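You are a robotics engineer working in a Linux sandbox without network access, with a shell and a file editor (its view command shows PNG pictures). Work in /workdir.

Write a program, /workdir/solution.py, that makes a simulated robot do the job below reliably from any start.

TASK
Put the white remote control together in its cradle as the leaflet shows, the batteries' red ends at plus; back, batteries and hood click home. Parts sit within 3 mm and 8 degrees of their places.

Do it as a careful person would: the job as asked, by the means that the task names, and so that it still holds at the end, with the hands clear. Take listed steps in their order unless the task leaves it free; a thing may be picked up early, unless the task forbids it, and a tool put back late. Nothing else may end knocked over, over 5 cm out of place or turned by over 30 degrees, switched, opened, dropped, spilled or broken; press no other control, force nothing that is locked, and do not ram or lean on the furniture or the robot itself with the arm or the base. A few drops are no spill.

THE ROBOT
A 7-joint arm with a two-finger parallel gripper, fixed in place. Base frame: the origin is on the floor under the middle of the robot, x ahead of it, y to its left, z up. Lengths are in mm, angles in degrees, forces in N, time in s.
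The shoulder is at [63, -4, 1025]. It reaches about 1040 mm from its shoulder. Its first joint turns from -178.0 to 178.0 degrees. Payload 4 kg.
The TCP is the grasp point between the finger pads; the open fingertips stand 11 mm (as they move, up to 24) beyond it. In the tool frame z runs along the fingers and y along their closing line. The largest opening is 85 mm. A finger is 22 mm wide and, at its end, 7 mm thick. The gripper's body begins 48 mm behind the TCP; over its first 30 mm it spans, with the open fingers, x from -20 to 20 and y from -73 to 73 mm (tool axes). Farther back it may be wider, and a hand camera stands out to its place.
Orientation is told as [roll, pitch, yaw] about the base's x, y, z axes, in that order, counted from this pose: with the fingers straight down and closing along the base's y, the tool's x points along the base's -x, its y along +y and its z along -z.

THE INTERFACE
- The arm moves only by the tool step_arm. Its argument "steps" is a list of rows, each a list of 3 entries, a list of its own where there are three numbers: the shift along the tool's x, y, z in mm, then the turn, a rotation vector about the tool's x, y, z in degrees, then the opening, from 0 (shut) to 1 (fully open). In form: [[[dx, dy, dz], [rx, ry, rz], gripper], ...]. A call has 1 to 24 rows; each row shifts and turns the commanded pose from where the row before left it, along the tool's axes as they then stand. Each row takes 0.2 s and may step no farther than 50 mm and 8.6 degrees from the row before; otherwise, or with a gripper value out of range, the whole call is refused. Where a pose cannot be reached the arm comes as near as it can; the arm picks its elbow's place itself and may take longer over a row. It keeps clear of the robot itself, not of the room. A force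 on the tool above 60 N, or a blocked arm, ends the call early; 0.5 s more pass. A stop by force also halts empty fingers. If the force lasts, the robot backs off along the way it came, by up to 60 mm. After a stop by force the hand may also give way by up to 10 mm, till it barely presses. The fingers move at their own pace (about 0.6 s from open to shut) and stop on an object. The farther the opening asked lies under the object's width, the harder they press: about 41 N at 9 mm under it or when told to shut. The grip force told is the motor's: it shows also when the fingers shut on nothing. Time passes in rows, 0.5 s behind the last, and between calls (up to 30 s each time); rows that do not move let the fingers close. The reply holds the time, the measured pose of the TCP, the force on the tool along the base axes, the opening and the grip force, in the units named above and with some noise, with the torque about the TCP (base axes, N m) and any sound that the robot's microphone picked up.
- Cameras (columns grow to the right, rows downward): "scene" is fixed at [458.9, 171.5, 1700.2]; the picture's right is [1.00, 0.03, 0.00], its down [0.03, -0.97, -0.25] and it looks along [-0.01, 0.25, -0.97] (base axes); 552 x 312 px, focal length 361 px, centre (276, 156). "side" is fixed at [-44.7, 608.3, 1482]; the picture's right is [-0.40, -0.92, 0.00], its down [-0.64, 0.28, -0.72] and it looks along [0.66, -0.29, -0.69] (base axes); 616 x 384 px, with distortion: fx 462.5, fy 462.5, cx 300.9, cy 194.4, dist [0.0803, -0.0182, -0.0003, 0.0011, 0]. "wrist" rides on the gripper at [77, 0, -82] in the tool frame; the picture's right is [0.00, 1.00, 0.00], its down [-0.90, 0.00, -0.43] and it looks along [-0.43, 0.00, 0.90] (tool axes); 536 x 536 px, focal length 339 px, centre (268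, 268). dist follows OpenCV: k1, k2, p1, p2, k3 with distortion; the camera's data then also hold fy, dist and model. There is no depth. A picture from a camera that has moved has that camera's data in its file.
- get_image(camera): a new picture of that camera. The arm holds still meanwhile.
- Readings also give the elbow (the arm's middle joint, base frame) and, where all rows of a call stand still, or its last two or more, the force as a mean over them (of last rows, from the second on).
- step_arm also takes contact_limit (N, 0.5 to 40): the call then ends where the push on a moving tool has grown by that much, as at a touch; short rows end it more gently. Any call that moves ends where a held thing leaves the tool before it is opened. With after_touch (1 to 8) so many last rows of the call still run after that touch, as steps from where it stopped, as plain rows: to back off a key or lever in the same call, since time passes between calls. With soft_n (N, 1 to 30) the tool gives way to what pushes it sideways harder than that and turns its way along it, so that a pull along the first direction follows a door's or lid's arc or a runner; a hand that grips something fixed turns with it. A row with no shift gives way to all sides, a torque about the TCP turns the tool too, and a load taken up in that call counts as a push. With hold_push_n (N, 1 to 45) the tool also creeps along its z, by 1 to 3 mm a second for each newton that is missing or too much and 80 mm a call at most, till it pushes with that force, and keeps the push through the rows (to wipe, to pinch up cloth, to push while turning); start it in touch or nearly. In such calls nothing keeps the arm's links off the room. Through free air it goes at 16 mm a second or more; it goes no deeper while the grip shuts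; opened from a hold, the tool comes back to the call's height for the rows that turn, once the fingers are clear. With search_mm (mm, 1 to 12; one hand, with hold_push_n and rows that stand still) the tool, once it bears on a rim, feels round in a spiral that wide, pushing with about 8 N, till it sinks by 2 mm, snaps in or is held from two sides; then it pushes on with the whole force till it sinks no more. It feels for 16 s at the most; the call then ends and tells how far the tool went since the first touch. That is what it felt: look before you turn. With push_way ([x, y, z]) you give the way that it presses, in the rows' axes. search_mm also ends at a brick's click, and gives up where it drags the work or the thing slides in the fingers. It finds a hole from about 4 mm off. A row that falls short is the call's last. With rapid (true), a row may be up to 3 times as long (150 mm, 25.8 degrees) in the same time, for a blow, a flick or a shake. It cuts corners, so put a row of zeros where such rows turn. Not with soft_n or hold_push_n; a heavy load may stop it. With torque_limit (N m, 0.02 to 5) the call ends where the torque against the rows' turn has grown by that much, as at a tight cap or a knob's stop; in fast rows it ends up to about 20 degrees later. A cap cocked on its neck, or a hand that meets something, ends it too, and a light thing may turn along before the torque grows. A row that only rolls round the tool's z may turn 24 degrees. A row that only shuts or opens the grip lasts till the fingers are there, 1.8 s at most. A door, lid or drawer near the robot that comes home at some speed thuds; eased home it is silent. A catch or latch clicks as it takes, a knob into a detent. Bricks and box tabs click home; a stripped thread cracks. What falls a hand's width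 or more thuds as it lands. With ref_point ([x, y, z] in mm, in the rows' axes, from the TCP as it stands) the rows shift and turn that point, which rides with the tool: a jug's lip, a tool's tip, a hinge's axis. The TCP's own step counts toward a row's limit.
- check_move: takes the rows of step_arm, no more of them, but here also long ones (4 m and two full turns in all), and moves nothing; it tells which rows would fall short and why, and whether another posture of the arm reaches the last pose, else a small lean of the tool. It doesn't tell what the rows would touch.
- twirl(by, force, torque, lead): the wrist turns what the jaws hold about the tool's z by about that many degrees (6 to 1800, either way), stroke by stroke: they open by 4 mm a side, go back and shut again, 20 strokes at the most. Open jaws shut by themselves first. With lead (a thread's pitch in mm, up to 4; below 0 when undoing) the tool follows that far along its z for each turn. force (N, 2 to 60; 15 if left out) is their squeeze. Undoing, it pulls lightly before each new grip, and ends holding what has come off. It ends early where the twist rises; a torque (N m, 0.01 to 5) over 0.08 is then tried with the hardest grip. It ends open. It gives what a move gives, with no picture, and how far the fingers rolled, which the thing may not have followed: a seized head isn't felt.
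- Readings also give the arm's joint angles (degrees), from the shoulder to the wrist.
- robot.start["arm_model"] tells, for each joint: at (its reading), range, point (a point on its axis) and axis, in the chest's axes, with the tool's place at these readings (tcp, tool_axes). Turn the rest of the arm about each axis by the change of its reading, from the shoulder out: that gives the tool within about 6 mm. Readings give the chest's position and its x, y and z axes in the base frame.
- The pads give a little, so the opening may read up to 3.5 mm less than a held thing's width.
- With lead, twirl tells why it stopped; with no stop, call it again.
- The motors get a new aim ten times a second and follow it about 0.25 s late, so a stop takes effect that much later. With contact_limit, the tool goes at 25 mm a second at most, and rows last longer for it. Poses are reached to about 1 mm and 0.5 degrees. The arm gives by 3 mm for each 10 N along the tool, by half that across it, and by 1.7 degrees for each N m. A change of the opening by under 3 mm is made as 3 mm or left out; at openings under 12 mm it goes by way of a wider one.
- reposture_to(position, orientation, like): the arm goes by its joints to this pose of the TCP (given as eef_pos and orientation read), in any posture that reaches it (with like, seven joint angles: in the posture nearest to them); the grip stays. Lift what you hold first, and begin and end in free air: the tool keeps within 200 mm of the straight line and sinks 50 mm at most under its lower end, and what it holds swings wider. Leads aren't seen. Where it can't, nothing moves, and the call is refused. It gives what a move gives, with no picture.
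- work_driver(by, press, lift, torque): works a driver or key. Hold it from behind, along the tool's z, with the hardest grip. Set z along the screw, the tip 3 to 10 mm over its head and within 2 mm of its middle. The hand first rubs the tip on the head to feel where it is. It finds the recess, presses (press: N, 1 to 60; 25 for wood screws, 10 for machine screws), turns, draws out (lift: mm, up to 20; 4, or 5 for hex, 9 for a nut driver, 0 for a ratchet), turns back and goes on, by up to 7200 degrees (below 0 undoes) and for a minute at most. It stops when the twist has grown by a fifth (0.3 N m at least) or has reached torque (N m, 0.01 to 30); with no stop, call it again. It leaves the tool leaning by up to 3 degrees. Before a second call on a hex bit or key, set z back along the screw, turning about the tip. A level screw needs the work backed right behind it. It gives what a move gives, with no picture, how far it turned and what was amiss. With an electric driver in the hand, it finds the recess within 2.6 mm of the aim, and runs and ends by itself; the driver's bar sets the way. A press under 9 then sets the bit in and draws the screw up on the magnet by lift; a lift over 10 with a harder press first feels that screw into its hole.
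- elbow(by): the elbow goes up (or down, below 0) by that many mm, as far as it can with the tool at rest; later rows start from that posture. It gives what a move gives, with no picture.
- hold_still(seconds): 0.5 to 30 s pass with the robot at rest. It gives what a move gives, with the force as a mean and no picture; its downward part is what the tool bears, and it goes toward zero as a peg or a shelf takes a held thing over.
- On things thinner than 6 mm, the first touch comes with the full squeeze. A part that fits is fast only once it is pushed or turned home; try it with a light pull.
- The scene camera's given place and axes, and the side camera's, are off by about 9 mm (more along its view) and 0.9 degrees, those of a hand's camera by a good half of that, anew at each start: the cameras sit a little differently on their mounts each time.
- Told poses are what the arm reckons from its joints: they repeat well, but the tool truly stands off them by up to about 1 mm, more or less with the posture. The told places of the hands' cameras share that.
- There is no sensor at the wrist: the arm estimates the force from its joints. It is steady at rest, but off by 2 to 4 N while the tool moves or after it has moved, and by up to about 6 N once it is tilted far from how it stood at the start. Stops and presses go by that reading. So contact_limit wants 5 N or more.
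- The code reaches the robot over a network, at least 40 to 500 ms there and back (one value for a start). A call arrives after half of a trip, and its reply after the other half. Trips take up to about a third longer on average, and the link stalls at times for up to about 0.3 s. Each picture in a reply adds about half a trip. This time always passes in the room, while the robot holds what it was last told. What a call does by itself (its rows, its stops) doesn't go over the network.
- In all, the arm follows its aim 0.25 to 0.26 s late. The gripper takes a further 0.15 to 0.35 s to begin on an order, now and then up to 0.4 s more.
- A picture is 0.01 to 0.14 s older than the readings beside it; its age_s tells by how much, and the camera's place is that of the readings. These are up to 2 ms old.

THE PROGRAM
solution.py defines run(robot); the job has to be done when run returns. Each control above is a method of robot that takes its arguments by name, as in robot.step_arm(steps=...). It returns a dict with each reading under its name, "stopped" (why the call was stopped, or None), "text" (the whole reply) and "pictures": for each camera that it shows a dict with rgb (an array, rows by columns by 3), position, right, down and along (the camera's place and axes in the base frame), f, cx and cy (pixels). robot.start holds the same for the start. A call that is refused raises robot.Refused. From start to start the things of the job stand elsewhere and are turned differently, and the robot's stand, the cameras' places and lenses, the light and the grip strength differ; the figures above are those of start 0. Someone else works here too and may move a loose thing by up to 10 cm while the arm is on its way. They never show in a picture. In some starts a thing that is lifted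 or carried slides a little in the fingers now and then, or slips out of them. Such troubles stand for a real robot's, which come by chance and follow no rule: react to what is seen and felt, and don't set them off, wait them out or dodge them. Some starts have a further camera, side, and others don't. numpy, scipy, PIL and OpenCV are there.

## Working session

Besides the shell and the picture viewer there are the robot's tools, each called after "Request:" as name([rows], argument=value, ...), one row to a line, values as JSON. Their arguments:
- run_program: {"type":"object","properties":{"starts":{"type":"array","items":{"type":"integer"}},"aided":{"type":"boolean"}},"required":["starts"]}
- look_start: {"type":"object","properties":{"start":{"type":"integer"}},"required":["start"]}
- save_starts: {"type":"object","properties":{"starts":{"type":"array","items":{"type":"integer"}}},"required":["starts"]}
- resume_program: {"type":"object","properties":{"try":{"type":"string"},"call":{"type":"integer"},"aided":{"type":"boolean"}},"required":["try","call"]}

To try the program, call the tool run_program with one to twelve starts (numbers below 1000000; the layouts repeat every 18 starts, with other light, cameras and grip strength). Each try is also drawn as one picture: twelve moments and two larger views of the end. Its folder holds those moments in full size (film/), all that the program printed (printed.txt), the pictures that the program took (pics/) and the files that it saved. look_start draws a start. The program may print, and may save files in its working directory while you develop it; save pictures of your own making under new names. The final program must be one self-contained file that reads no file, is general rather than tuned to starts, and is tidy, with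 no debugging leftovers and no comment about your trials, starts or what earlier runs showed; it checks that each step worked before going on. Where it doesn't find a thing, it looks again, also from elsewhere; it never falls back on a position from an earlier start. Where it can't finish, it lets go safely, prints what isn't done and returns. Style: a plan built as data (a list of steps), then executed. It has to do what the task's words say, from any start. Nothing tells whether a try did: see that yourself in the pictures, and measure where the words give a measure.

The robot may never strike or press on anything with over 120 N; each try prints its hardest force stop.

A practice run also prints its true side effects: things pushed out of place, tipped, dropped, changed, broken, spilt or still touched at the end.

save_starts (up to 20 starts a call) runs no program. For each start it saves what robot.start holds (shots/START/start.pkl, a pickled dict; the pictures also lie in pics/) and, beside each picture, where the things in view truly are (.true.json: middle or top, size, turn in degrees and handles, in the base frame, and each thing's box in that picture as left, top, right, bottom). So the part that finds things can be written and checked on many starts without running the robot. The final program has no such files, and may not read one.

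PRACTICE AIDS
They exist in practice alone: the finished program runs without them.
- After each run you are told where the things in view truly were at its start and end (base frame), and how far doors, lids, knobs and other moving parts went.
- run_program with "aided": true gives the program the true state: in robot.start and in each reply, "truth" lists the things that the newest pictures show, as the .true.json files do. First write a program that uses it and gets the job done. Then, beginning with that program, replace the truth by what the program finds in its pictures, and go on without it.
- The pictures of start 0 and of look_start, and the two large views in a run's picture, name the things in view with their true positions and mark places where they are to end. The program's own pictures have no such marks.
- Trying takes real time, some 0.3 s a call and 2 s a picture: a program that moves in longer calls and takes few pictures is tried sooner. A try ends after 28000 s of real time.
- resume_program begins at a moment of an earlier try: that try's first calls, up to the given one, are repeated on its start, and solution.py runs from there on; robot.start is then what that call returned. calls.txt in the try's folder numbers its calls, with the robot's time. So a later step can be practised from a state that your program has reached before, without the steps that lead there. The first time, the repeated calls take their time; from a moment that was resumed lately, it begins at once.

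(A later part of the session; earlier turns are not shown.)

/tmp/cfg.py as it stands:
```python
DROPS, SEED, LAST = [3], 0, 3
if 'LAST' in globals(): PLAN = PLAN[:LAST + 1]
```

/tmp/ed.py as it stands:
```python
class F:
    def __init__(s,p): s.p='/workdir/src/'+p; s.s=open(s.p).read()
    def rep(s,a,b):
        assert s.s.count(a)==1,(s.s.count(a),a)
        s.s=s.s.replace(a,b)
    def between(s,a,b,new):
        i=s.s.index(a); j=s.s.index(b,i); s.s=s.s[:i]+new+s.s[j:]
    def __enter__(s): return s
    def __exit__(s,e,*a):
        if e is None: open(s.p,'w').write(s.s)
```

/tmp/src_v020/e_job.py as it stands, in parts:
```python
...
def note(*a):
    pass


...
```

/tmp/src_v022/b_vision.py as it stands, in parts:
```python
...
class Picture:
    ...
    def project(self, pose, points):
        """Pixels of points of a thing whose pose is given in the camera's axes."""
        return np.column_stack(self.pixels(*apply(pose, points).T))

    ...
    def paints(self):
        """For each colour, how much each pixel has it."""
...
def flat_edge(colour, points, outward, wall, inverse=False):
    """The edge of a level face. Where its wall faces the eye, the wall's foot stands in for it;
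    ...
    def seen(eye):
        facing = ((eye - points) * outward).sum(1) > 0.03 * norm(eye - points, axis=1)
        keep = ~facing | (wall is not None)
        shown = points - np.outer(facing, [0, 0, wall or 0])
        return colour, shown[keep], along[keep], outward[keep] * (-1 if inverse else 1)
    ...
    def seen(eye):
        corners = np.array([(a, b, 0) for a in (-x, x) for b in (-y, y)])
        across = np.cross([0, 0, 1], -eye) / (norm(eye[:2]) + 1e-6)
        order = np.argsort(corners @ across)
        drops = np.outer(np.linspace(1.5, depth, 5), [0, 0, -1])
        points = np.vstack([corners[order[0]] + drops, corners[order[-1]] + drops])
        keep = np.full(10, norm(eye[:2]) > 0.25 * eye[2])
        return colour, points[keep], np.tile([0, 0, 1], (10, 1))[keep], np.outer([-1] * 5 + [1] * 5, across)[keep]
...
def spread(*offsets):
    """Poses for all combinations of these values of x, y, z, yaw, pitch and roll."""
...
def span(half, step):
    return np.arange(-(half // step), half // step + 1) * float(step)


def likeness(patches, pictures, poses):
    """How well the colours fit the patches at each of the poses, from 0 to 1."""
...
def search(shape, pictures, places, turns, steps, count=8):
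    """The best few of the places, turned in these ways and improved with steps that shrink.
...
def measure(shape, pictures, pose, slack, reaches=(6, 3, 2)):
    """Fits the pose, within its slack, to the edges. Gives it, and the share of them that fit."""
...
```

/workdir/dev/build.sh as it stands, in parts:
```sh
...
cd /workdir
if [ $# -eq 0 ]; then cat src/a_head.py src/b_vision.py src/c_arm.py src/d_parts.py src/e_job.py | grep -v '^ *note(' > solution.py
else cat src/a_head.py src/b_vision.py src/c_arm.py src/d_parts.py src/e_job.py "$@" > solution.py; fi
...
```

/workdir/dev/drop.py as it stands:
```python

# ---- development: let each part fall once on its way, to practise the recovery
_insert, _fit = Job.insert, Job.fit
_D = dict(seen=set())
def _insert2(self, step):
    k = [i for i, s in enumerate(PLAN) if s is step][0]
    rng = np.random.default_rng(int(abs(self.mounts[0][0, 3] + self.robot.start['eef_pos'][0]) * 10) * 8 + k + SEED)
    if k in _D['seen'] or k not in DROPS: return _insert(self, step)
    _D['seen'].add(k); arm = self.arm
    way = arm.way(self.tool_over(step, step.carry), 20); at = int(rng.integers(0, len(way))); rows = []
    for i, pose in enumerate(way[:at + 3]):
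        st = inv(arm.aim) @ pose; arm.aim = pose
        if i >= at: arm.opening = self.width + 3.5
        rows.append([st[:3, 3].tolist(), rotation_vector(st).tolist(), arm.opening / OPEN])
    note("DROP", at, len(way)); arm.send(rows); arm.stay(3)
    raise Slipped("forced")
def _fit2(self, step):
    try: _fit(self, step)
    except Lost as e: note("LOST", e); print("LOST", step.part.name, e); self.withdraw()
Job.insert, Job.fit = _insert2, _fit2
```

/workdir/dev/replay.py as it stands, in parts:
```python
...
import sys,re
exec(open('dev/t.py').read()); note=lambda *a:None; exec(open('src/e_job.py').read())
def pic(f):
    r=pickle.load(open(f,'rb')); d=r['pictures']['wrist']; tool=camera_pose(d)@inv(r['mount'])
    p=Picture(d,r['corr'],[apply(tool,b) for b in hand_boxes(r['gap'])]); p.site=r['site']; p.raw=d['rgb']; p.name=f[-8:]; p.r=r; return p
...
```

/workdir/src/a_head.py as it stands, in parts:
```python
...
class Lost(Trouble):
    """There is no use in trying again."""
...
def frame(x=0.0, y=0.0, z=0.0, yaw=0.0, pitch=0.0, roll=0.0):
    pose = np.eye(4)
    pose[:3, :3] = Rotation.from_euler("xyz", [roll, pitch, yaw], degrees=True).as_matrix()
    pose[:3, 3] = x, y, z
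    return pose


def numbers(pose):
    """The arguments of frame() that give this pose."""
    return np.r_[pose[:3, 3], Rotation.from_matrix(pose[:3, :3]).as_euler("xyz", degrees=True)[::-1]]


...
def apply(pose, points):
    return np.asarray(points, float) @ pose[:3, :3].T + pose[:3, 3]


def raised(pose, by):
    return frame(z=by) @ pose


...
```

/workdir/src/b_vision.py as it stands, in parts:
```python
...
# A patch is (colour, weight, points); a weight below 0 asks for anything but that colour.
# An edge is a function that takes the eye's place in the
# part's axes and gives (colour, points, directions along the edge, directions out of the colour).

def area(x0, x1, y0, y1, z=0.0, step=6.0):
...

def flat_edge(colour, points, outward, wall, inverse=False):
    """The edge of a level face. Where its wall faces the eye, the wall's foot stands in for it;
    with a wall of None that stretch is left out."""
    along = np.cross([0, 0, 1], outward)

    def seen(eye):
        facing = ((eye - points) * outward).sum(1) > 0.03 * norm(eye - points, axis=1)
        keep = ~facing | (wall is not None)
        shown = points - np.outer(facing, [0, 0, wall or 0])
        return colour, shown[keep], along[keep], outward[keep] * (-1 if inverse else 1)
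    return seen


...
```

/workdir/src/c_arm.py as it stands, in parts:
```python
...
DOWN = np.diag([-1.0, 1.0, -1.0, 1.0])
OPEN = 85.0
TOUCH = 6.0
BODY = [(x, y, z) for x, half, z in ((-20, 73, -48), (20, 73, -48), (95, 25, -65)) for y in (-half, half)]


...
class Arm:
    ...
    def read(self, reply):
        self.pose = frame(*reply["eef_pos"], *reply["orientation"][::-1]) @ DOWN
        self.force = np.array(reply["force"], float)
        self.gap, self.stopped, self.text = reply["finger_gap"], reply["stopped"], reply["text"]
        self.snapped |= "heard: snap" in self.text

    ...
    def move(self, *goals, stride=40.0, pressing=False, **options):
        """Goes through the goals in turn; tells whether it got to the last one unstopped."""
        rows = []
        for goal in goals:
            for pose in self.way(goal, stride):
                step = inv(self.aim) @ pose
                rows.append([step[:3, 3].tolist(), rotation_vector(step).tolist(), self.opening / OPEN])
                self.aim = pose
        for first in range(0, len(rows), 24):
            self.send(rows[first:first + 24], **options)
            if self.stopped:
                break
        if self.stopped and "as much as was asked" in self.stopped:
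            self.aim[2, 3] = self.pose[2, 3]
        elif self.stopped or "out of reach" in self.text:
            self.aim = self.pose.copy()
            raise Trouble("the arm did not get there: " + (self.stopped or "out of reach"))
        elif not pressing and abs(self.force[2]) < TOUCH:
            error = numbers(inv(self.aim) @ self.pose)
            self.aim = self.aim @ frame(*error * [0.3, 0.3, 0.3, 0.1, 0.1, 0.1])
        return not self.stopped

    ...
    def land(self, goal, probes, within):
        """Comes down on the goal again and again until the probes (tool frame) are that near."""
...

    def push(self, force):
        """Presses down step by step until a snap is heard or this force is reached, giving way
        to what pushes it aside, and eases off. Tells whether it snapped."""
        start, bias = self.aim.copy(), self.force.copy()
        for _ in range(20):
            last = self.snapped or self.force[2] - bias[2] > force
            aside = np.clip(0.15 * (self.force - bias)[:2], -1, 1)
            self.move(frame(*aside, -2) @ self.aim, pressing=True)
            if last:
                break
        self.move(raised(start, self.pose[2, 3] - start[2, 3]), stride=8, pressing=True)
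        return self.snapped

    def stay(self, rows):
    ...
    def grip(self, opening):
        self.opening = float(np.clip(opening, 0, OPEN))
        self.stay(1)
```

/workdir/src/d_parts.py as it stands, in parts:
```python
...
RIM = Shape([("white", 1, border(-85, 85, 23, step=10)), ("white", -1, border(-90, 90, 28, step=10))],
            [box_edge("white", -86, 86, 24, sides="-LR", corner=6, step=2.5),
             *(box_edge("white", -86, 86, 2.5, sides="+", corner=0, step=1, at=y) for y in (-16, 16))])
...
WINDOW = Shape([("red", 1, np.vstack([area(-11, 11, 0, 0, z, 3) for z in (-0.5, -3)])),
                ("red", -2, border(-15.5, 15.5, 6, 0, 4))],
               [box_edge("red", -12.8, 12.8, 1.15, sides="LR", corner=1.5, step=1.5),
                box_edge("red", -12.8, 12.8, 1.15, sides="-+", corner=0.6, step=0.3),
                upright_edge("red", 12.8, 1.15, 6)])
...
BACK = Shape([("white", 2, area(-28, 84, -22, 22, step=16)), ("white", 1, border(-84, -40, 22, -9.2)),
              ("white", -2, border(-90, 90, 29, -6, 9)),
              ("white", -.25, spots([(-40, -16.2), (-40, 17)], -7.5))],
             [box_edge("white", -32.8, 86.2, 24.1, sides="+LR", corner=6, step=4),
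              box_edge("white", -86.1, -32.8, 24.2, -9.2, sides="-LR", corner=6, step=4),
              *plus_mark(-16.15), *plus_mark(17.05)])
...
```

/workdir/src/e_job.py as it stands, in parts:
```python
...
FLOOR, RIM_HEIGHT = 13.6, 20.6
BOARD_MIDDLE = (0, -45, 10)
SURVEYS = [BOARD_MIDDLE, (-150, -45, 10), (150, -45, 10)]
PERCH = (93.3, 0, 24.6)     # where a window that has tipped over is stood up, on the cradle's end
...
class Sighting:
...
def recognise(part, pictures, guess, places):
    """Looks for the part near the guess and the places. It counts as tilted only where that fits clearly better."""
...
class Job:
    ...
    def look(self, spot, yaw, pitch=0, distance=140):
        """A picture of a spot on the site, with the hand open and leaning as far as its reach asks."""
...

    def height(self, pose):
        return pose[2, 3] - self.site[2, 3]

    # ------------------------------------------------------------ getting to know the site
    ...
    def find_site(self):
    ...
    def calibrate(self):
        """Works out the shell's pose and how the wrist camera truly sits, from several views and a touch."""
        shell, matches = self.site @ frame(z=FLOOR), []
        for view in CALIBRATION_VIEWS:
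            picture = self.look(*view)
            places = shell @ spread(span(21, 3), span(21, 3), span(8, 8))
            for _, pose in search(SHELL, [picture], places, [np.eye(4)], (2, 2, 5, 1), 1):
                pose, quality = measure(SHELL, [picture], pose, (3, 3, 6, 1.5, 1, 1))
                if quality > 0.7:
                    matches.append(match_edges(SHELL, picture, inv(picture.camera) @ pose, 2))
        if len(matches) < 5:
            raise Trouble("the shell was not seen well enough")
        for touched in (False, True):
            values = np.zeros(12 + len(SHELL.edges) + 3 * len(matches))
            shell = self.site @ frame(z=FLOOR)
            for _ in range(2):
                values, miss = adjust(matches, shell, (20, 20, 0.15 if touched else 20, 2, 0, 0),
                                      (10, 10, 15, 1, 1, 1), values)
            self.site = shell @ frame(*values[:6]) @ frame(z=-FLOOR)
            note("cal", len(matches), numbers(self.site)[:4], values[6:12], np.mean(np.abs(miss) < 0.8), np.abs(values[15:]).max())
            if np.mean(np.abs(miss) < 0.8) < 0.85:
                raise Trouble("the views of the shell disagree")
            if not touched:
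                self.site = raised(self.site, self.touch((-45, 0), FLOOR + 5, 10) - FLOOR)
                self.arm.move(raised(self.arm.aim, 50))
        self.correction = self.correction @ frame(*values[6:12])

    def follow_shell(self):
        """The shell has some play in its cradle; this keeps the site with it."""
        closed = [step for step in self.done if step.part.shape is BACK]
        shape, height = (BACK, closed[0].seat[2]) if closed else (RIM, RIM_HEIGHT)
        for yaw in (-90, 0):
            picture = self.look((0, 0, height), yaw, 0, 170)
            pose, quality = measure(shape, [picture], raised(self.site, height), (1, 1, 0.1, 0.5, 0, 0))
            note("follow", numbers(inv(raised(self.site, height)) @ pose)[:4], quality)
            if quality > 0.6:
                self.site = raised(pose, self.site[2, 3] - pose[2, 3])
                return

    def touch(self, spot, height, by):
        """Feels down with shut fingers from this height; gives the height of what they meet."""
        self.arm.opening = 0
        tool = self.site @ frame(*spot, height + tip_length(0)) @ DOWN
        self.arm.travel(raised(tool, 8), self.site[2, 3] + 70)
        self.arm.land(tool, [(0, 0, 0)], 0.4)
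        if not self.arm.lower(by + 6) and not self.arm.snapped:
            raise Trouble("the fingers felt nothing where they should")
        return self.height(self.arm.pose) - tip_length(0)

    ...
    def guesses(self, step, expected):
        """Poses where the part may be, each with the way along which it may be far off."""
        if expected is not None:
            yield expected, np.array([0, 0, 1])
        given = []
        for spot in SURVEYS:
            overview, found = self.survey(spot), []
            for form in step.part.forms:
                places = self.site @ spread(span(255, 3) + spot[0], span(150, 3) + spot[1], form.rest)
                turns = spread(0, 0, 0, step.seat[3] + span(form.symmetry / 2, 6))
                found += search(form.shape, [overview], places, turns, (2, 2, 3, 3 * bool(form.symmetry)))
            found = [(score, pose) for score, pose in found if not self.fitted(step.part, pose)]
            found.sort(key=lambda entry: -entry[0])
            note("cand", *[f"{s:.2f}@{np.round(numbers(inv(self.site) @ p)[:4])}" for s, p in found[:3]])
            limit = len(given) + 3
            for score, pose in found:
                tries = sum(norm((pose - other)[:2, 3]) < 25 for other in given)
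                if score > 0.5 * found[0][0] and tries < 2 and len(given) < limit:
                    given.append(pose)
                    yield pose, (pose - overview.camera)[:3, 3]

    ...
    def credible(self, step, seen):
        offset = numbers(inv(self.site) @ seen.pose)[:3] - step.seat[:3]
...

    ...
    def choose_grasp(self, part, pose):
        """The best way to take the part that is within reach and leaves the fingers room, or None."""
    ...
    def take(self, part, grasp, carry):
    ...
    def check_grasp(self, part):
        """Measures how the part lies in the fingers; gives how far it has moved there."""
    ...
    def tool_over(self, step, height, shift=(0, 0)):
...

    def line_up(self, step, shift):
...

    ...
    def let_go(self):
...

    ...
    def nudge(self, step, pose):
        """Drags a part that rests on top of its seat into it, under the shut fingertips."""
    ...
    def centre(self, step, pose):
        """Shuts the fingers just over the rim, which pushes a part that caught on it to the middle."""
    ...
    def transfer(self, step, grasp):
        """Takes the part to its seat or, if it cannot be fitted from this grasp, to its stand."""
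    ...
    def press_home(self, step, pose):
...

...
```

```bash
cd /workdir; awk '/DROP/{p=1} p' runs/027_start1003/log.txt | grep -E "cand|T red" | sed 's/  */ /g'; cat > /tmp/h.py <<'E'
import sys; sys.argv=['x','0']
exec(open('dev/replay.py').read())
ns=[int(re.match(r'\[(\d+)',l)[1]) for l in open('runs/027_start1003/log.txt') if '] cand' in l][-3:]
ims=[]
for n in ns:
    p=pic(f'runs/027_start1003/p{n:03d}.pkl'); S=p.site
    c=p.project(inv(p.camera)@S,[(102,3,6)])[0]
    for im in (p.raw[:,:,::-1], np.uint8(np.dstack([p.paints['red']]*3)*255)):
        ims.append(cv2.resize(cv2.getRectSubPix(np.ascontiguousarray(im),(80,80),tuple(c)),None,fx=3,fy=3))
    print([(round(s,2),np.round(numbers(inv(S)@T))) for s,T in search(WINDOW,[p],S@spread(span(15,3)+102,span(15,3),19.6),spread(0,0,0,span(90,6)),(2,2,3,3),1)])
cv2.imwrite('/tmp/a.png',np.hstack(ims))
E
python3 /tmp/h.py
```

```text
[225|330] T red window [98.1 1.7 5.1] yaw -0.10 tilt 0 [-0.9 11.1]
[225|330] cand 0.50@[-126. -186. 4. -77.] 0.48@[ 218. 28. 22. -122.] 0.47@[ 222. -23. 13. -127.]
[254|379] cand 0.47@[105. 94. 9. -77.] 0.47@[ -25. -185. 7. -82.] 0.46@[ -27. -182. 9. -99.]
[287|435] cand 0.52@[ 220. 27. 21. -101.] 0.52@[219. 32. 21. -75.] 0.51@[222. -24. 20. -60.]
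[]
[]
[]
```

View /tmp/a.png

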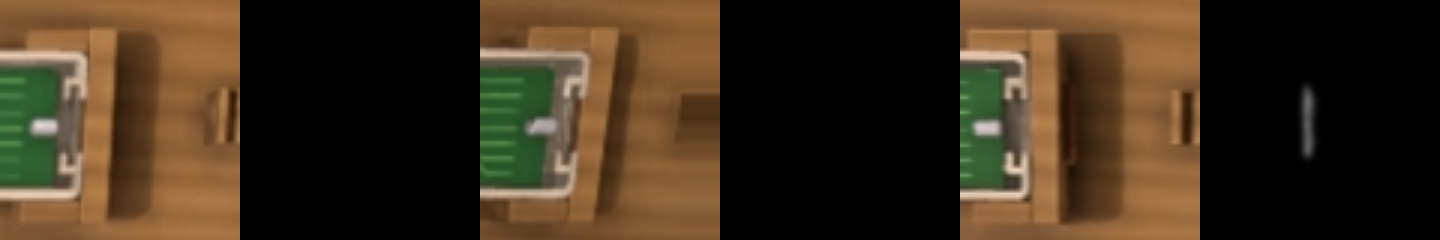

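```bash
cd /workdir; cat > /tmp/edit7.py <<'E'
exec(open('/tmp/ed.py').read())
with F('e_job.py') as f:
    f.rep("(-150, -45, 10), (150, -45, 10)]","(200, -45, 10), (-200, -45, 10)]")
    f.rep("spread(span(255, 3) + spot[0], span(150, 3) + spot[1], form.rest)","spread(span(270, 3), span(144, 3) + BOARD_MIDDLE[1], form.rest)")
E
python3 /tmp/edit7.py; sed -n '1,135p' src/e_job.py | grep -v '^ *note('
```

```text
# ---------------------------------------------------------------- the plan
# Places are in the site's frame: on the board's top under the middle of the shell,
# x towards the window end, y towards the leaflet.

FLOOR, RIM_HEIGHT = 13.6, 20.6
BOARD_MIDDLE = (0, -45, 10)
SURVEYS = [BOARD_MIDDLE, (200, -45, 10), (-200, -45, 10)]
PERCH = (93.3, 0, 24.6)     # where a window that has tipped over is stood up, on the cradle's end
CLEARING = (122, -44, 2.4)  # a free spot on the board
BOARD_HEIGHT, BOARD_THICKNESS = 775.0, 35.0
FIRM = 48.0

# The board, the shell with its pins and the cradle, as boxes: x from and to, y from and to, top.
FIXTURES = [(-250, 250, -175, 85, 0), (-86, 86, -24, 24, FLOOR),
            (-86, 86, -24.5, -21.5, RIM_HEIGHT), (-86, 86, 21.5, 24.5, RIM_HEIGHT),
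            (-86.5, -83.5, -24, 24, RIM_HEIGHT), (79, 86.5, -24, 24, RIM_HEIGHT),
            (10, 14, -17, -13, 22), (10, 14, 13, 17, 22),
            (-95, -86, -32, 32, 18.6), (-95, -66, -32, -24, 18.6), (-95, -66, 24, 32, 18.6),
            (86, 95, -32, 32, 18.6), (66, 95, -32, -24, 18.6), (66, 95, 24, 32, 18.6), (-12, 12, 24, 32, 18.6)]


@dataclass
class Part:
    name: str
    shape: Shape
    length: float
    width: float
    rest: float             # its height on its stand
    depth: float            # how far below it the fingertips go
    squeeze: float          # how far under its width the fingers are told to shut
    hold: float = 0.0       # where along it they take it
    lean: float = 0.0       # the pitch with which they take it; it goes into its seat tilted back by as much
    leeway: float = 10.0    # held farther than this from there, it cannot be fitted
    symmetry: float = 360   # the turn after which it looks the same
    turns: float = 180      # the turn from one way of taking it to the next
    merit: float = 0.15     # the least with which it counts as seen
    rolls: bool = False
    flat: bool = False      # it can be dragged into its seat
    fallen: "Part" = None   # what it looks like when it has tipped over

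    @property
    def forms(self):
        return [self, self.fallen] if self.fallen else [self]


@dataclass
class Step:
    part: Part
    seat: tuple             # x, y, z, yaw
    carry: float            # its height on the way
    entry: float            # its height just before it can meet the seat
    tips: float = 0.0       # the fingertips stay above this until then
    inside: float = None    # lowered, it must get below this; without, it is let go at the entry
    press: str = None       # "held" in the fingers, or let go and with their "tips"
    fills: tuple = None     # the box that it adds to the fixtures


@dataclass
class Sighting:
    form: Part
    pose: np.ndarray
    quality: float          # the share of its edges that fit
    merit: float            # that, times the likeness of its colours


@dataclass
class Grasp:
    cost: float
    tool: np.ndarray
    pose: np.ndarray        # the part's
    width: float
    depth: float
    usual: bool             # the part can be fitted from it


CELL = Part("battery", BATTERY, 44, 10.4, rest=11.2, depth=3.8, squeeze=6, turns=90, rolls=True)
PLAN = [
    Step(Part("rocker", ROCKER, 32, 32, rest=14.35, depth=3.5, squeeze=4, symmetry=0, turns=30, flat=True),
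         seat=(-5, 0, 16, -90), carry=36, entry=21.5, inside=18.6, fills=(-21, 11, -16, 16, 16.3)),
    Step(Part("key mat", MAT, 60, 39, rest=14.4, depth=3.5, squeeze=4, leeway=25, turns=90, flat=True),
         seat=(47, 0, 16.3, 0), carry=36, entry=22, tips=21.2, fills=(17, 77, -20, 20, 16.3)),
    Step(Part("circuit board", CIRCUIT, 102, 39, rest=13.4, depth=3.9, squeeze=5, hold=30, lean=4, flat=True),
         seat=(25.7, 0, 17.8, 0), carry=36, entry=26, inside=24.5, fills=(-25, 77, -20, 20, 17.8)),
    Step(Part("window", WINDOW, 25.6, 2.4, rest=19.6, depth=3.8, squeeze=2.4, symmetry=180, turns=90, merit=0.5,
              fallen=Part("window", PANE, 25.6, 12, rest=8, depth=2.2, squeeze=4, symmetry=180, turns=90)),
         seat=(82.3, 0, 25.7, -90), carry=44, entry=33.8, inside=28, fills=(81, 84, -13, 13, 25.7)),
    Step(Part("back", BACK, 172, 48, rest=20.1, depth=7, squeeze=9, hold=10, leeway=30),
         seat=(0, 0, 31.1, 0), carry=47, entry=38, inside=33.2, press="held", fills=(-33, 86, -24, 24, 31.1)),
    Step(CELL, seat=(-57.5, -7.1, 24, 0), carry=45, entry=31.5, press="tips", fills=(-80, -35, -12, -2, 29)),
    Step(CELL, seat=(-57.5, 7.1, 24, 0), carry=45, entry=31.5, tips=29.3, press="tips", fills=(-80, -35, 2, 12, 29)),
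    Step(Part("hood", HOOD, 51.4, 48, rest=14.25, depth=5.7, squeeze=9, turns=90),
         seat=(-60.4, 0, 31.4, 0), carry=48, entry=38, inside=33.6, press="held"),
]
CALIBRATION_VIEWS = [((25, 0, FLOOR), -90, 10, 220), ((25, 0, FLOOR), -180, 0, 170),
                     ((-35, 0, FLOOR), -90, 0, 160), ((75, 0, FLOOR), -90, 0, 160),
                     ((25, 0, FLOOR), 0, 22, 160), ((25, 0, FLOOR), 0, -12, 175), ((25, 0, FLOOR), 0, 0, 150)]
LEANS = sorted(((pitch, roll) for pitch in span(40, 5) for roll in span(40, 5)), key=lambda lean: np.hypot(*lean))


# ---------------------------------------------------------------- the job

def ways_to_take(part):
    """Tuples of cost, turn, hold, pitch, roll, width and whether it is a usual way; the cheapest first."""
    ways = []
    for turn in np.arange(0, 360, part.turns):
        across = bool(part.symmetry and turn % 180)
        length, width = (part.width, part.length) if across else (part.length, part.width)
        sense = round(np.cos(np.radians(turn)))
        for hold in span(max(length / 2 - 7, 7.5), 2.5):
            aside = abs(hold - sense * part.hold)
            usual = not across and aside <= part.leeway
            cost = 0.1 * aside + bool(turn) + 4 * (not usual)
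            for lean in span(24, 2):
                leans = [(sense * part.lean + lean, 0)] + [(0, lean)] * (part.rolls and not across)
                ways += [(cost + 0.3 * abs(lean), turn, hold, pitch, roll, width, usual) for pitch, roll in leans]
    return sorted(ways)


def recognise(part, pictures, guess, places):
    """Looks for the part near the guess and the places. It counts as tilted only where that fits clearly better."""
    spins, rocks = bool(part.symmetry), not part.rolls
    pose, quality = measure(part.shape, pictures, guess, (3, 3, 3, 4 * spins, 2, 2 * rocks))
    for tilt, step, rise, lean, margin in ((0, 0, 3, 2, 0), (15, 4, 7, 10, 0.07), (45, 4, 7, 10, 0.07)):
        turns = spread(0, 0, 0, span(8 * spins, 4), span(tilt, 15), span(tilt * rocks, 15))
        for _, fit in search(part.shape, pictures, places, turns, (2, 2, 2, 2 * spins, step, step * rocks), 1):
            for _ in range(2):
                fit, share = measure(part.shape, pictures, fit, (3, 3, rise, 4 * spins, lean, lean * rocks))
            if share > quality + margin:
                pose, quality = fit, share
        if quality > 0.9:
            break
    return Sighting(part, pose, quality, quality * likeness(part.shape.patches, pictures, pose[None])[0])


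class Job:
```

```bash
cd /workdir; awk 'length>120 && !/^ *note\(/{print FILENAME": "FNR": "length}' src/*.py; sed -n '/--- finding a part/,$p' src/e_job.py
```

```text
src/e_job.py: 408: 127
    # ------------------------------------------------------------ finding a part

    def fitted(self, part, pose):
        """Whether this is where such a part has been fitted already."""
        place = numbers(inv(self.site) @ pose)[:2]
        return any(done.part is part and norm((place - done.seat[:2]) / [25, 6]) < 1 for done in self.done)

    def guesses(self, step, expected):
        """Poses where the part may be, each with the way along which it may be far off."""
        if expected is not None:
            yield expected, np.array([0, 0, 1])
        given = []
        for spot in SURVEYS:
            overview, found = self.survey(spot), []
            for form in step.part.forms:
                places = self.site @ spread(span(270, 3), span(144, 3) + BOARD_MIDDLE[1], form.rest)
                turns = spread(0, 0, 0, step.seat[3] + span(form.symmetry / 2, 6))
                found += search(form.shape, [overview], places, turns, (2, 2, 3, 3 * bool(form.symmetry)))
            found = [(score, pose) for score, pose in found if not self.fitted(step.part, pose)]
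            found.sort(key=lambda entry: -entry[0])
            note("cand", *[f"{s:.2f}@{np.round(numbers(inv(self.site) @ p)[:4])}" for s, p in found[:3]])
            limit = len(given) + 3
            for score, pose in found:
                tries = sum(norm((pose - other)[:2, 3]) < 25 for other in given)
                if score > 0.5 * found[0][0] and tries < 2 and len(given) < limit:
                    given.append(pose)
                    yield pose, (pose - overview.camera)[:3, 3]

    def inspect(self, part, guess, way):
        """Looks at the guess closely, from two sides."""
        x, y, z, yaw = numbers(inv(self.site) @ guess)[:4]
        yaws = (0, -90) if abs(yaw + 90) < 45 else (-90, 0)
        pictures = [self.look((x, y, z), turn, 0, max(140, part.length)) for turn in yaws]
        places = np.concatenate([frame(*way * (height - z) / way[2]) @ guess @ spread(span(9, 3), span(9, 3))
                                 for height in np.arange(4 - BOARD_THICKNESS, 44, 3)])
        return max((recognise(form, pictures, guess, places) for form in part.forms), key=lambda seen: seen.merit)

    def credible(self, step, seen):
        offset = numbers(inv(self.site) @ seen.pose)[:3] - step.seat[:3]
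        if self.fitted(step.part, seen.pose) or norm(offset[:2]) < 4 and offset[2] < -5:
            return False
        return seen.quality > 0.55 and seen.merit > step.part.merit

    def locate(self, step, expected):
        """The first clear sighting of the part, or else the best of the fair ones."""
        fair = []
        for guess, way in self.guesses(step, expected):
            try:
                seen = self.inspect(step.part, guess, way)
            except OutOfView:
                continue
            note("seen", numbers(inv(self.site) @ seen.pose), f"q{seen.quality:.2f} s{seen.merit / (seen.quality + 1e-6):.2f}", "" if seen.form is step.part else "flat")
            if self.credible(step, seen):
                if seen.quality > 0.75 and seen.merit > 0.3:
                    return seen
                fair.append(seen)
        if not fair:
            raise Lost("it was not found")
        return max(fair, key=lambda seen: seen.quality)

    # ------------------------------------------------------------ taking and holding

    def clearance(self, points):
        """How far the points stay above the fixtures and the fitted parts."""
        x, y, z = apply(inv(self.site), points).T
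        x0, x1, y0, y1, top = np.array(FIXTURES + [step.fills for step in self.done]).T[..., None]
        return np.where((x0 < x) & (x < x1) & (y0 < y) & (y < y1), z - top, z + BOARD_THICKNESS).min()

    def rate(self, cost, tool, pose, width, depth, usual):
        """The grasp, lifted as far as the fingers need room; it costs more for that, and the more
        its fingers come down where they have failed before. None if it is no good."""
        points = apply(tool, swept(width))
        short = max(0.0, 0.25 - self.clearance(np.vstack([points, apply(tool, BODY)])))
        cost += short + 8 * max(0.0, short - max(0.0, depth - 4))
        for other in self.tried[1:]:
            x, y, _ = np.abs(apply(inv(other.tool), points)).T
            cost += 5 * np.mean((x < 13) & (other.width / 2 < y) & (y < other.width / 2 + 12))
        if depth - short > 1 and self.arm.reaches(raised(tool, 22)):
            return Grasp(cost, raised(tool, short), pose, width, depth - short, usual)
        return None

    def choose_grasp(self, part, pose):
        """The best way to take the part that is within reach and leaves the fingers room, or None."""
        best = None
        for cost, turn, hold, pitch, roll, width, usual in ways_to_take(part):
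            if best and cost >= best.cost:
                break
            turned = pose @ frame(yaw=turn, roll=roll)
            tips = turned @ frame(hold, 0, 5 * abs(np.sin(np.radians(pitch))) - part.depth, 0, pitch) @ DOWN
            held = turned @ frame(yaw=-(turn % part.symmetry)) if part.symmetry else turned
            grasp = self.rate(cost, tips @ frame(z=-tip_length(width)), held, width, part.depth, usual)
            if grasp and (not best or grasp.cost < best.cost):
                best = grasp
        return best

    def take(self, part, grasp, carry):
        arm, tool = self.arm, grasp.tool
        note("take", numbers(inv(grasp.pose) @ tool @ frame(z=tip_length(grasp.width)) @ DOWN), grasp.cost, grasp.depth, grasp.usual)
        self.tried.append(grasp)
        arm.opening = grasp.width + 7
        arm.travel(raised(tool, grasp.depth + 8), self.site[2, 3] + 65)
        if arm.lower(grasp.depth + 6):
            raise Trouble("the fingers met something on their way down")
        for chances in (2, 1, 0):
            arm.land(tool, [(0, 0, 20)], 0.22)
            arm.grip(grasp.width - part.squeeze)
            x, y, rise, _, pitch, _ = numbers(inv(grasp.tool @ DOWN) @ arm.pose @ DOWN)
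            note("grip", numbers(inv(grasp.tool @ DOWN) @ arm.pose @ DOWN), arm.gap)
            if abs(arm.gap - grasp.width) > 1.5 or max(abs(y), rise) > 1.8:
                raise Trouble("the fingers did not close on it")
            if rise < max(0.5, grasp.depth - 3) or not chances:
                break
            arm.grip(grasp.width + 7)
            tool = raised(grasp.tool, -0.4 * rise)
        self.grasp = inv(grasp.tool @ DOWN @ frame(x, 0, rise, 0, pitch) @ DOWN) @ grasp.pose
        self.width, arm.snapped = grasp.width, False
        lowest = apply(grasp.pose, self.ends(part))[:, 2].min() - self.site[2, 3]
        arm.move(raised(arm.aim, max(carry - lowest, 12)), stride=12)
        self.check_grasp(part)
        self.tried.clear()

    def check_grasp(self, part):
        """Measures how the part lies in the fingers; gives how far it has moved there."""
        picture = self.picture()
        if abs(self.arm.gap - self.width) > 1.5:
            raise Slipped("the part slipped out of the fingers")
        if self.width != part.width or part.width < 5:
            return 0
        tool = picture.told @ inv(self.mount)
        slack = (2, 0.2, 0.5, 0.3 * bool(part.symmetry), 1.0, 0.2 * (not part.rolls))
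        fits = [measure(part.shape, [picture], tool @ self.grasp @ frame(x), slack) for x in (0, -4, 4)]
        pose, quality = max(fits, key=lambda fit: fit[1] - 0.01 * norm((inv(tool @ self.grasp) @ fit[0])[:3, 3]))
        change = inv(tool @ self.grasp) @ pose
        note("held", numbers(change), *[f"q{f[1]:.2f}" for f in fits])
        if quality > 0.5:
            self.grasp = self.grasp @ change
        return norm(apply(change, self.ends(part)) - self.ends(part), axis=1).max()

    @staticmethod
    def ends(part):
        return np.array([(-part.length / 2, 0, 0), (part.length / 2, 0, 0)])

    # ------------------------------------------------------------ fitting

    def tool_over(self, step, height, shift=(0, 0)):
        x, y, _, yaw = step.seat
        tool = self.site @ frame(x, y, height, yaw) @ frame(*shift, pitch=-step.part.lean) @ inv(self.grasp)
        return raised(tool, max(0, step.tips + self.site[2, 3] - lowest_tip(tool, step.part.width)))

    def line_up(self, step, shift):
        for _ in range(4):
            self.arm.land(self.tool_over(step, step.entry, shift), apply(self.grasp, self.ends(step.part) * [0.6, 0, 0]), 0.22)
            if self.check_grasp(step.part) < 0.5:
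                return

    def insert(self, step):
        arm, part = self.arm, step.part
        arm.move(self.tool_over(step, step.carry), stride=20)
        self.check_grasp(part)
        for shift in ((0, 0), (0, -0.6), (0, 0.6), (0.8, 0), (-0.8, 0), (0, -1.2), (0, 1.2)):
            self.line_up(step, shift)
            note("over", numbers(inv(self.site @ frame(*step.seat)) @ arm.pose @ self.grasp))
            if step.inside is None:
                return
            arm.lower(self.height(arm.pose @ self.grasp) - step.seat[2] + 4)
            note("down", True, numbers(inv(self.site @ frame(*step.seat)) @ arm.pose @ self.grasp))
            if self.height(arm.pose @ self.grasp) < step.inside:
                return
            arm.move(raised(arm.aim, step.entry - self.height(arm.pose @ self.grasp)), stride=5)
        raise Trouble("it does not go into its seat")

    def let_go(self):
        self.grasp = None
        self.arm.grip(max(1.1 * self.arm.gap + 4, 13.5))
        self.arm.move(raised(self.arm.aim, 30), stride=12)

    def put_down(self, pose):
        tool = pose @ inv(self.grasp)
        self.arm.travel(raised(tool, 20), tool[2, 3] + 30, stride=20)
        self.arm.land(raised(tool, 7), [self.grasp[:3, 3]], 0.3)
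        self.arm.lower(10)
        self.let_go()

    def stand_up(self, step, seen):
        """Pinches the ends of a window that lies flat with a corner of the leaning fingers and turns
        it upright onto the perch. Where there is no room for that, it is moved to the clearing first."""
        pane = seen.form
        pose = frame(*numbers(seen.pose)[:4]) if seen.pose[2, 2] > 0.99 else seen.pose
        pose = raised(pose, np.clip(step.part.width - self.clearance([pose[:3, 3]]), 0, 1.5))
        grasps = [self.choose_grasp(pane, pose)]
        for turn in (90, -90):
            across = pose @ frame(yaw=turn)
            tool = across @ frame(-3.3, 0, -pane.depth, 0, -35) @ DOWN @ frame(-11, 0, -tip_length(pane.length))
            grasps.append(self.rate(10 * tool[2, 2], tool, across, pane.length, pane.depth, True))
        grasp = min(filter(None, grasps), key=lambda grasp: grasp.cost, default=None)
        if not grasp:
            raise Lost("the fingers cannot get at it")
        self.take(pane, grasp, step.carry)
        if grasp is grasps[0]:
            self.put_down(self.site @ frame(*CLEARING, step.seat[3]))
            return self.site @ frame(*CLEARING, step.seat[3])
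        self.put_down(self.site @ frame(*PERCH, pitch=90))
        return self.site @ frame(*PERCH, step.seat[3]) @ frame(z=pane.width / 2)

    def nudge(self, step, pose):
        """Drags a part that rests on top of its seat into it, under the shut fingertips."""
        arm = self.arm
        x, y, z, yaw = numbers(inv(self.site) @ pose)[:4]
        self.touch((x, y), z + 7, 11)
        start = raised(arm.aim, -2)
        turn = (step.seat[3] - yaw + 180) % 360 - 180
        shift = self.site[:3, :2] @ np.subtract(step.seat[:2], (x, y))
        goal = frame(*shift * (1 + 0.8 / max(norm(shift), 4))) @ start @ frame(yaw=-turn)
        rounds = [frame(*offset) @ goal for offset in circle(0, 0, 1.2, count=8)]
        arm.move(start, goal, *rounds, goal, stride=0.6, pressing=True)
        note("nudged", arm.force, numbers(inv(self.site) @ arm.pose @ DOWN))
        arm.move(raised(arm.aim, 30))

    def centre(self, step, pose):
        """Shuts the fingers just over the rim, which pushes a part that caught on it to the middle."""
        arm, width = self.arm, step.part.width
        arm.opening = width + 14
        along = numbers(inv(self.site) @ pose)[0]
        tool = self.site @ frame(along, 0, RIM_HEIGHT + 0.4 + tip_length(width), step.seat[3]) @ DOWN
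        arm.travel(raised(tool, 10), self.site[2, 3] + 70)
        if not arm.lower(9):
            arm.land(tool, [(0, 0, 20)], 0.3)
            arm.grip(width + 0.5)
            arm.grip(width + 6)
        arm.move(raised(arm.aim, 30))

    def misfit(self, step, pose):
        """How far the part's corners are from where they belong."""
        part = step.part
        corners = np.array([(x * part.length / 2, y * part.width / 2, 0) for x in (-1, 1) for y in (-1, 1)])
        return apply(inv(self.site @ frame(*step.seat)) @ pose, corners) - corners

    def transfer(self, step, grasp):
        """Takes the part to its seat or, if it cannot be fitted from this grasp, to its stand."""
        self.take(step.part, grasp, step.carry)
        if not grasp.usual:
            self.put_down(self.stands[step.part.name])
            return self.stands[step.part.name]
        self.insert(step)
        if step.press == "held":
            self.arm.push(FIRM)
            note("snap", self.arm.snapped, numbers(inv(self.site @ frame(*step.seat)) @ self.arm.pose @ self.grasp))
        self.let_go()
        return self.site @ frame(*step.seat)

    def press_home(self, step, pose):
        x, y, z = numbers(inv(self.site) @ pose)[:3]
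        self.touch((x + step.part.hold, y), z + 9, 12)
        note("touch", self.height(self.arm.pose) - tip_length(0))
        self.arm.push(FIRM)
        note("snap", self.arm.snapped, self.height(self.arm.pose) - tip_length(0))
        self.arm.move(raised(self.arm.aim, 30))

    def advance(self, step, seen, moves):
        """Does what the part, lying like this, needs next. Gives where it should be then,
        or None if it sits already."""
        if seen.form is not step.part:
            return self.stand_up(step, seen)
        part, pose, misfit = step.part, seen.pose, self.misfit(step, seen.pose)
        aside, above = np.abs(misfit[:, :2]).max(), misfit[:, 2].max()
        if aside < 2.5 and above < 2.5 and (not step.press or self.arm.snapped or moves.count("press") > 2):
            return None
        if step.press and aside < 2.5 and above < (8 if step.press == "tips" else 3):
            moves.append("press")
            self.press_home(step, pose)
            return self.site @ frame(*step.seat)
        grasp = self.choose_grasp(part, pose)
        x, y, _, yaw = numbers(inv(self.site) @ pose)[:4]
        inside = abs(x) < 84 and abs(y) < 16 and abs(yaw - step.seat[3]) < 25
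        if part.flat and inside and (not grasp or moves[-2:] != ["nudge"] * 2 and (aside < 8 or grasp.depth < 3)):
            moves.append("nudge")
            caught = part.symmetry and step.seat[2] + above > RIM_HEIGHT + 1.5 and np.abs(misfit[:, 1]).max() > 2
            (self.centre if caught else self.nudge)(step, pose)
            return self.site @ frame(x, y, *step.seat[2:]) if caught else self.site @ frame(*step.seat)
        if not grasp:
            raise Lost("the fingers cannot get at it")
        moves.append("transfer")
        return self.transfer(step, grasp)

    def fit(self, step):
        """Looks at the part and does what is still to be done with it, until it sits."""
        self.tried, self.arm.snapped = [], False
        expected, moves = None, []
        self.follow_shell()
        for _ in range(20):
            try:
                seen = self.locate(step, expected)
                self.stands.setdefault(step.part.name, seen.pose)
                expected = self.advance(step, seen, moves)
                if expected is None:
                    return
            except Lost:
                raise
            except Trouble as trouble:
                print(f"{step.part.name}: {trouble}; looking again")
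                note("TROUBLE", trouble)
                if isinstance(trouble, Slipped):
                    self.grasp = None
                self.withdraw(self.stands.get(step.part.name))
                expected = None
        raise Lost("it does not sit in its place")

    def withdraw(self, stand=None):
        """Puts what the fingers hold back on its stand, opens them and lifts them clear."""
        if self.grasp is not None and stand is not None:
            with suppress(Trouble):
                return self.put_down(stand)
        with suppress(Trouble):
            self.let_go()


def run(robot):
    job = Job(robot)
    try:
        job.find_site()
        job.calibrate()
        for step in PLAN:
            note("==", step.part.name)
            job.fit(step)
            job.done.append(step)
        print("The remote control is put together.")
    except Trouble as trouble:
        print(f"Stopped: {trouble}. Not done:", ", ".join(step.part.name for step in PLAN[len(job.done):]))
    job.withdraw()
```

```bash
cd /workdir; grep -h "follow" runs/02[0-7]*/log.txt | awk '{print $NF}' | sort -n | head -5 | tr '\n' ' '; for f in runs/02[0-7]*/log.txt; do grep -h "cal" $f | sed 's/[][]/ /g' | awk 'NR==1{a=$6} NR==2{printf "%.1f ", $6-a}'; done; echo
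cat > /tmp/edit8.py <<'E'
exec(open('/tmp/ed.py').read())
with F('b_vision.py') as f:
    f.rep('''# An edge is a function that takes the eye's place in the
# part's axes and gives (colour, points, directions along the edge, directions out of the colour).
''','''# An edge is a function that takes the eye's place in the part's axes and gives
# (colour, points, directions along the edge, directions out of the colour).
''')
    f.rep("def flat_edge(colour, points, outward, wall, inverse=False):","def flat_edge(colour, points, outward, wall):")
    f.rep("outward[keep] * (-1 if inverse else 1)","outward[keep]")
with F('c_arm.py') as f:
    f.rep('''TOUCH = 6.0
BODY = [(x, y, z) for x, half, z in ((-20, 73, -48), (20, 73, -48), (95, 25, -65)) for y in (-half, half)]
''','''TOUCH = 6.0     # the force that counts as a touch
FIRM = 48.0     # the most with which a part is pressed home
# The front corners of the gripper's body and of its camera, in the tool frame.
BODY = [(x, y, z) for x, half, z in ((-20, 73, -48), (20, 73, -48), (95, 25, -65)) for y in (-half, half)]
''')
    f.rep('''    def push(self, force):
        """Presses down step by step until a snap is heard or this force is reached, giving way
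        to what pushes it aside, and eases off. Tells whether it snapped."""
''','''    def push(self):
        """Presses down step by step until a snap is heard or the push is firm, giving way
        to what pushes it aside, and eases off."""
''')
    f.rep("bias[2] > force","bias[2] > FIRM")
    f.rep('''stride=8, pressing=True)
        return self.snapped
''','''stride=8, pressing=True)
''')
    f.rep('''        elif not pressing and abs(self.force[2]) < TOUCH:
''','''        elif not pressing and abs(self.force[2]) < TOUCH:
            # The commanded pose drifts from the sum of the rows; in free air the reading tells where it is.
''')
with F('e_job.py') as f:
    f.rep("FIRM = 48.0\n","")
    f.s=f.s.replace("push(FIRM)","push()")
    f.rep('''    fallen: "Part" = None   # what it looks like when it has tipped over

    @property
    def forms(self):
        return [self, self.fallen] if self.fallen else [self]
''','''    fallen: "Part" = None   # what it is like when it has tipped over

    @property
    def forms(self):
        return [self, self.fallen] if self.fallen else [self]

    @property
    def ends(self):
        return np.array([(-self.length / 2, 0, 0), (self.length / 2, 0, 0)])

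    @property
    def corners(self):
        return np.vstack([self.ends + [0, side * self.width / 2, 0] for side in (-1, 1)])
''')
    f.rep('''    @staticmethod
    def ends(part):
        return np.array([(-part.length / 2, 0, 0), (part.length / 2, 0, 0)])

''','')
    f.s=f.s.replace("self.ends(part)","part.ends").replace("self.ends(step.part)","step.part.ends")
    f.rep('''    rolls: bool = False
''','''    rolls: bool = False     # it is round about its length
''')
    f.rep('''CALIBRATION_VIEWS = [''','''
# Views of the shell: the spot looked at, the hand's yaw and pitch, and the camera's distance.
CALIBRATION_VIEWS = [''')
    f.between('def recognise(','class Job:','''def recognise(part, pictures, guess, places):
    """Looks for the part near the guess and the places; it counts as tilted only where that fits clearly better."""
    spins, rocks = bool(part.symmetry), not part.rolls
    pose, quality = measure(part.shape, pictures, guess, (3, 3, 3, 4 * spins, 2, 2 * rocks))
    for tilt in (0, 15, 45):
        step, rise, lean, margin = (4, 7, 10, 0.07) if tilt else (0, 3, 2, 0)
        turns = spread(0, 0, 0, span(8 * spins, 4), span(tilt, 15), span(tilt * rocks, 15))
        for _, fit in search(part.shape, pictures, places, turns, (2, 2, 2, 2 * spins, step, step * rocks), 1):
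            for _ in range(2):
                fit, share = measure(part.shape, pictures, fit, (3, 3, rise, 4 * spins, lean, lean * rocks))
            if share > quality + margin:
                pose, quality = fit, share
        if quality > 0.9:
            break
    return Sighting(part, pose, quality, quality * likeness(part.shape.patches, pictures, pose[None])[0])


''')
    f.rep('''    def height(self, pose):
        return pose[2, 3] - self.site[2, 3]
''','''    def on_site(self, pose):
        return numbers(inv(self.site) @ pose)

    def height(self, pose):
        return pose[2, 3] - self.site[2, 3]

    def seat(self, step):
        return self.site @ frame(*step.seat)
''')
    f.rep('''                self.site = raised(self.site, self.touch((-45, 0), FLOOR + 5, 10) - FLOOR)
''','''                floor = min(self.touch((x, 0), FLOOR + 4, 9) for x in (-50, -45))
                self.site = raised(self.site, floor - FLOOR)
''')
    f.between('    def follow_shell(','    def touch(','''    def get_bearings(self):
        for chances in (2, 1, 0):
            try:
                self.find_site()
                return self.calibrate()
            except Trouble as trouble:
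                if not chances:
                    raise
                print(f"{trouble}; looking again")

    def follow_shell(self):
        """Keeps the site with the shell, which has some play in its cradle; looks for it if it has been moved."""
        closed = [step for step in self.done if step.part.shape is BACK]
        shape, height = (BACK, closed[0].seat[2]) if closed else (RIM, RIM_HEIGHT)
        for yaw, distance, within in ((-90, 170, 0), (0, 170, 0), (-90, 350, 120), (-90, 170, 9), (0, 170, 9)):
            picture, pose = self.look((0, 0, height), yaw, 0, distance), raised(self.site, height)
            places, turns = pose @ spread(span(within, 3), span(within, 3)), spread(0, 0, 0, span(within / 4, 3))
            for _, start in search(shape, [picture], places, turns, (2, 2, 0, 2), 1) if within else [(1, pose)]:
                pose, quality = measure(shape, [picture], start, (1, 1, 0.1, 0.5, 0, 0))
                note("follow", numbers(inv(raised(self.site, height)) @ pose)[:4], quality)
                if quality > 0.6:
                    self.site = raised(pose, -self.height(pose))
                    if distance < 200:
                        return
        raise Lost("the shell is not seen in its cradle any more")

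''')
    f.rep('''    def credible(self, step, seen):
''','''    def credible(self, step, seen):
        """Whether the sighting is good enough, and neither of a fitted part nor of what lies under the seat."""
''')
    f.rep('''    def take(self, part, grasp, carry):
''','''    def take(self, part, grasp, carry):
        """Shuts the fingers on the part, again if they ride up on it, and lifts it to that height."""
''')
    f.between('    def line_up(','        for shift in (','''    def line_up(self, step, shift):
        """Brings the part over its seat, again if it has moved in the fingers."""
        for _ in range(4):
            self.arm.land(self.tool_over(step, step.entry, shift), apply(self.grasp, 0.6 * step.part.ends), 0.22)
            if self.check_grasp(step.part) < 0.5:
                return

    def insert(self, step):
        """Lowers the held part into its seat; where it catches, it is tried a little to the side."""
        arm, part = self.arm, step.part
        arm.move(self.tool_over(step, step.carry), stride=20)
        self.check_grasp(part)
''')
    f.rep('''    def tool_over(self, step, height, shift=(0, 0)):
''','''    def tool_over(self, step, height, shift=(0, 0)):
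        """The tool's pose that has the held part at this height over its seat."""
''')
    f.rep('''    def stand_up(self, step, seen):''','''    # ------------------------------------------------------------ moves; each gives where the part should be after it

    def stand_up(self, step, seen):''')
    f.rep('''        note("nudged", arm.force, numbers(inv(self.site) @ arm.pose @ DOWN))
        arm.move(raised(arm.aim, 30))
''','''        note("nudged", arm.force, numbers(inv(self.site) @ arm.pose @ DOWN))
        arm.move(raised(arm.aim, 30))
        return self.seat(step)
''')
    f.between('''            arm.grip(width + 6)
''','    def transfer(','''            arm.grip(width + 6)
        arm.move(raised(arm.aim, 30))
        return self.site @ frame(along, 0, RIM_HEIGHT, step.seat[3])

''')
    f.rep('''    def press_home(self, step, pose):
''','''    def press_home(self, step, pose):
        """Presses on the part with the shut fingertips."""
''')
    f.between('''        self.arm.move(raised(self.arm.aim, 30))

    def advance(''','    def fit(','''        self.arm.move(raised(self.arm.aim, 30))
        return self.seat(step)

    # ------------------------------------------------------------ one step of the plan

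    def advance(self, step, seen, moves):
        """Makes the move that the part, lying like this, needs next. Gives where it should be then,
        or None if it sits already."""
        if seen.form is not step.part:
            return self.stand_up(step, seen)
        part, pose = step.part, seen.pose
        misfit = apply(inv(self.seat(step)) @ pose, part.corners) - part.corners
        aside, above = np.abs(misfit[:, :2]).max(), misfit[:, 2].max()
        unclicked = step.press and not self.arm.snapped
        if aside < 2.5 and above < 2.5 and (not unclicked or moves.count("press") > 2):
            if unclicked:
                print(f"{part.name}: it sits and has been pressed, but no click was heard")
            return None
        if step.press and aside < 2.5 and above < (8 if step.press == "tips" else 3):
            moves.append("press")
            return self.press_home(step, pose)
        grasp = self.choose_grasp(part, pose)
        x, y, _, yaw = self.on_site(pose)[:4]
        in_shell = abs(x) < 84 and abs(y) < 16 and abs(yaw - step.seat[3]) < 25
        if part.flat and in_shell and (not grasp or moves[-2:] != ["nudge"] * 2 and (aside < 8 or grasp.depth < 3)):
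            moves.append("nudge")
            on_rim = part.symmetry and step.seat[2] + above > RIM_HEIGHT + 1.5 and np.abs(misfit[:, 1]).max() > 2
            return self.centre(step, pose) if on_rim else self.nudge(step, pose)
        if not grasp:
            raise Lost("the fingers cannot get at it")
        moves.append("transfer")
        return self.transfer(step, grasp)

''')
    f.rep('''        self.let_go()
        return self.site @ frame(*step.seat)
''','''        self.let_go()
        return self.seat(step)
''')
    f.rep('''        job.find_site()
        job.calibrate()
''','''        job.get_bearings()
''')
    import re
    out=[]
    for l in f.s.split('\n'):
        if 'return numbers(inv(self.site) @ pose)' not in l and not l.lstrip().startswith('note('):
            l=re.sub(r'numbers\(inv\(self\.site\) @ ([a-z.]+)\)',r'self.on_site(\1)',l)
        out.append(l)
    f.s='\n'.join(out)
E
python3 /tmp/edit8.py; awk 'length>120 && !/^ *note\(/{print FILENAME": "FNR": "length}' src/*.py
cat > dev/shift.py <<'E'

# ---- development: pretend that the board has been moved
_follow = Job.follow_shell
def _follow2(self):
    if len(self.done) in (2, 6): self.site = self.site @ frame(*((60, -45, 0, 7) if len(self.done) == 2 else (-8, 5, 0, -2)))
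    _follow(self)
Job.follow_shell = _follow2
E
echo "DROPS, SEED = [0, 1, 2, 4, 5, 6, 7], 1000" > /tmp/cfg.py; dev/build.sh dev/debug.py dev/drop.py dev/shift.py /tmp/cfg.py
```

```text
0.29 0.42 0.86 0.86 0.94 0.1 0.2 0.4 -0.1 0.3 -0.1 -0.3 -0.1 0.1 -0.1 0.1 -0.1 0.1 -0.0 0.5 0.5 0.1 -0.7 0.5 0.1 0.1 0.2 0.1 0.0 0.2 0.6 -0.4 -0.3 0.1 -0.1 0.3 0.3 -0.5 -0.1 0.6 -0.0 0.4 -0.4 -0.3 -0.2 -0.1 0.3 -0.0 0.3 0.1 -0.2 
1260 solution.py
```

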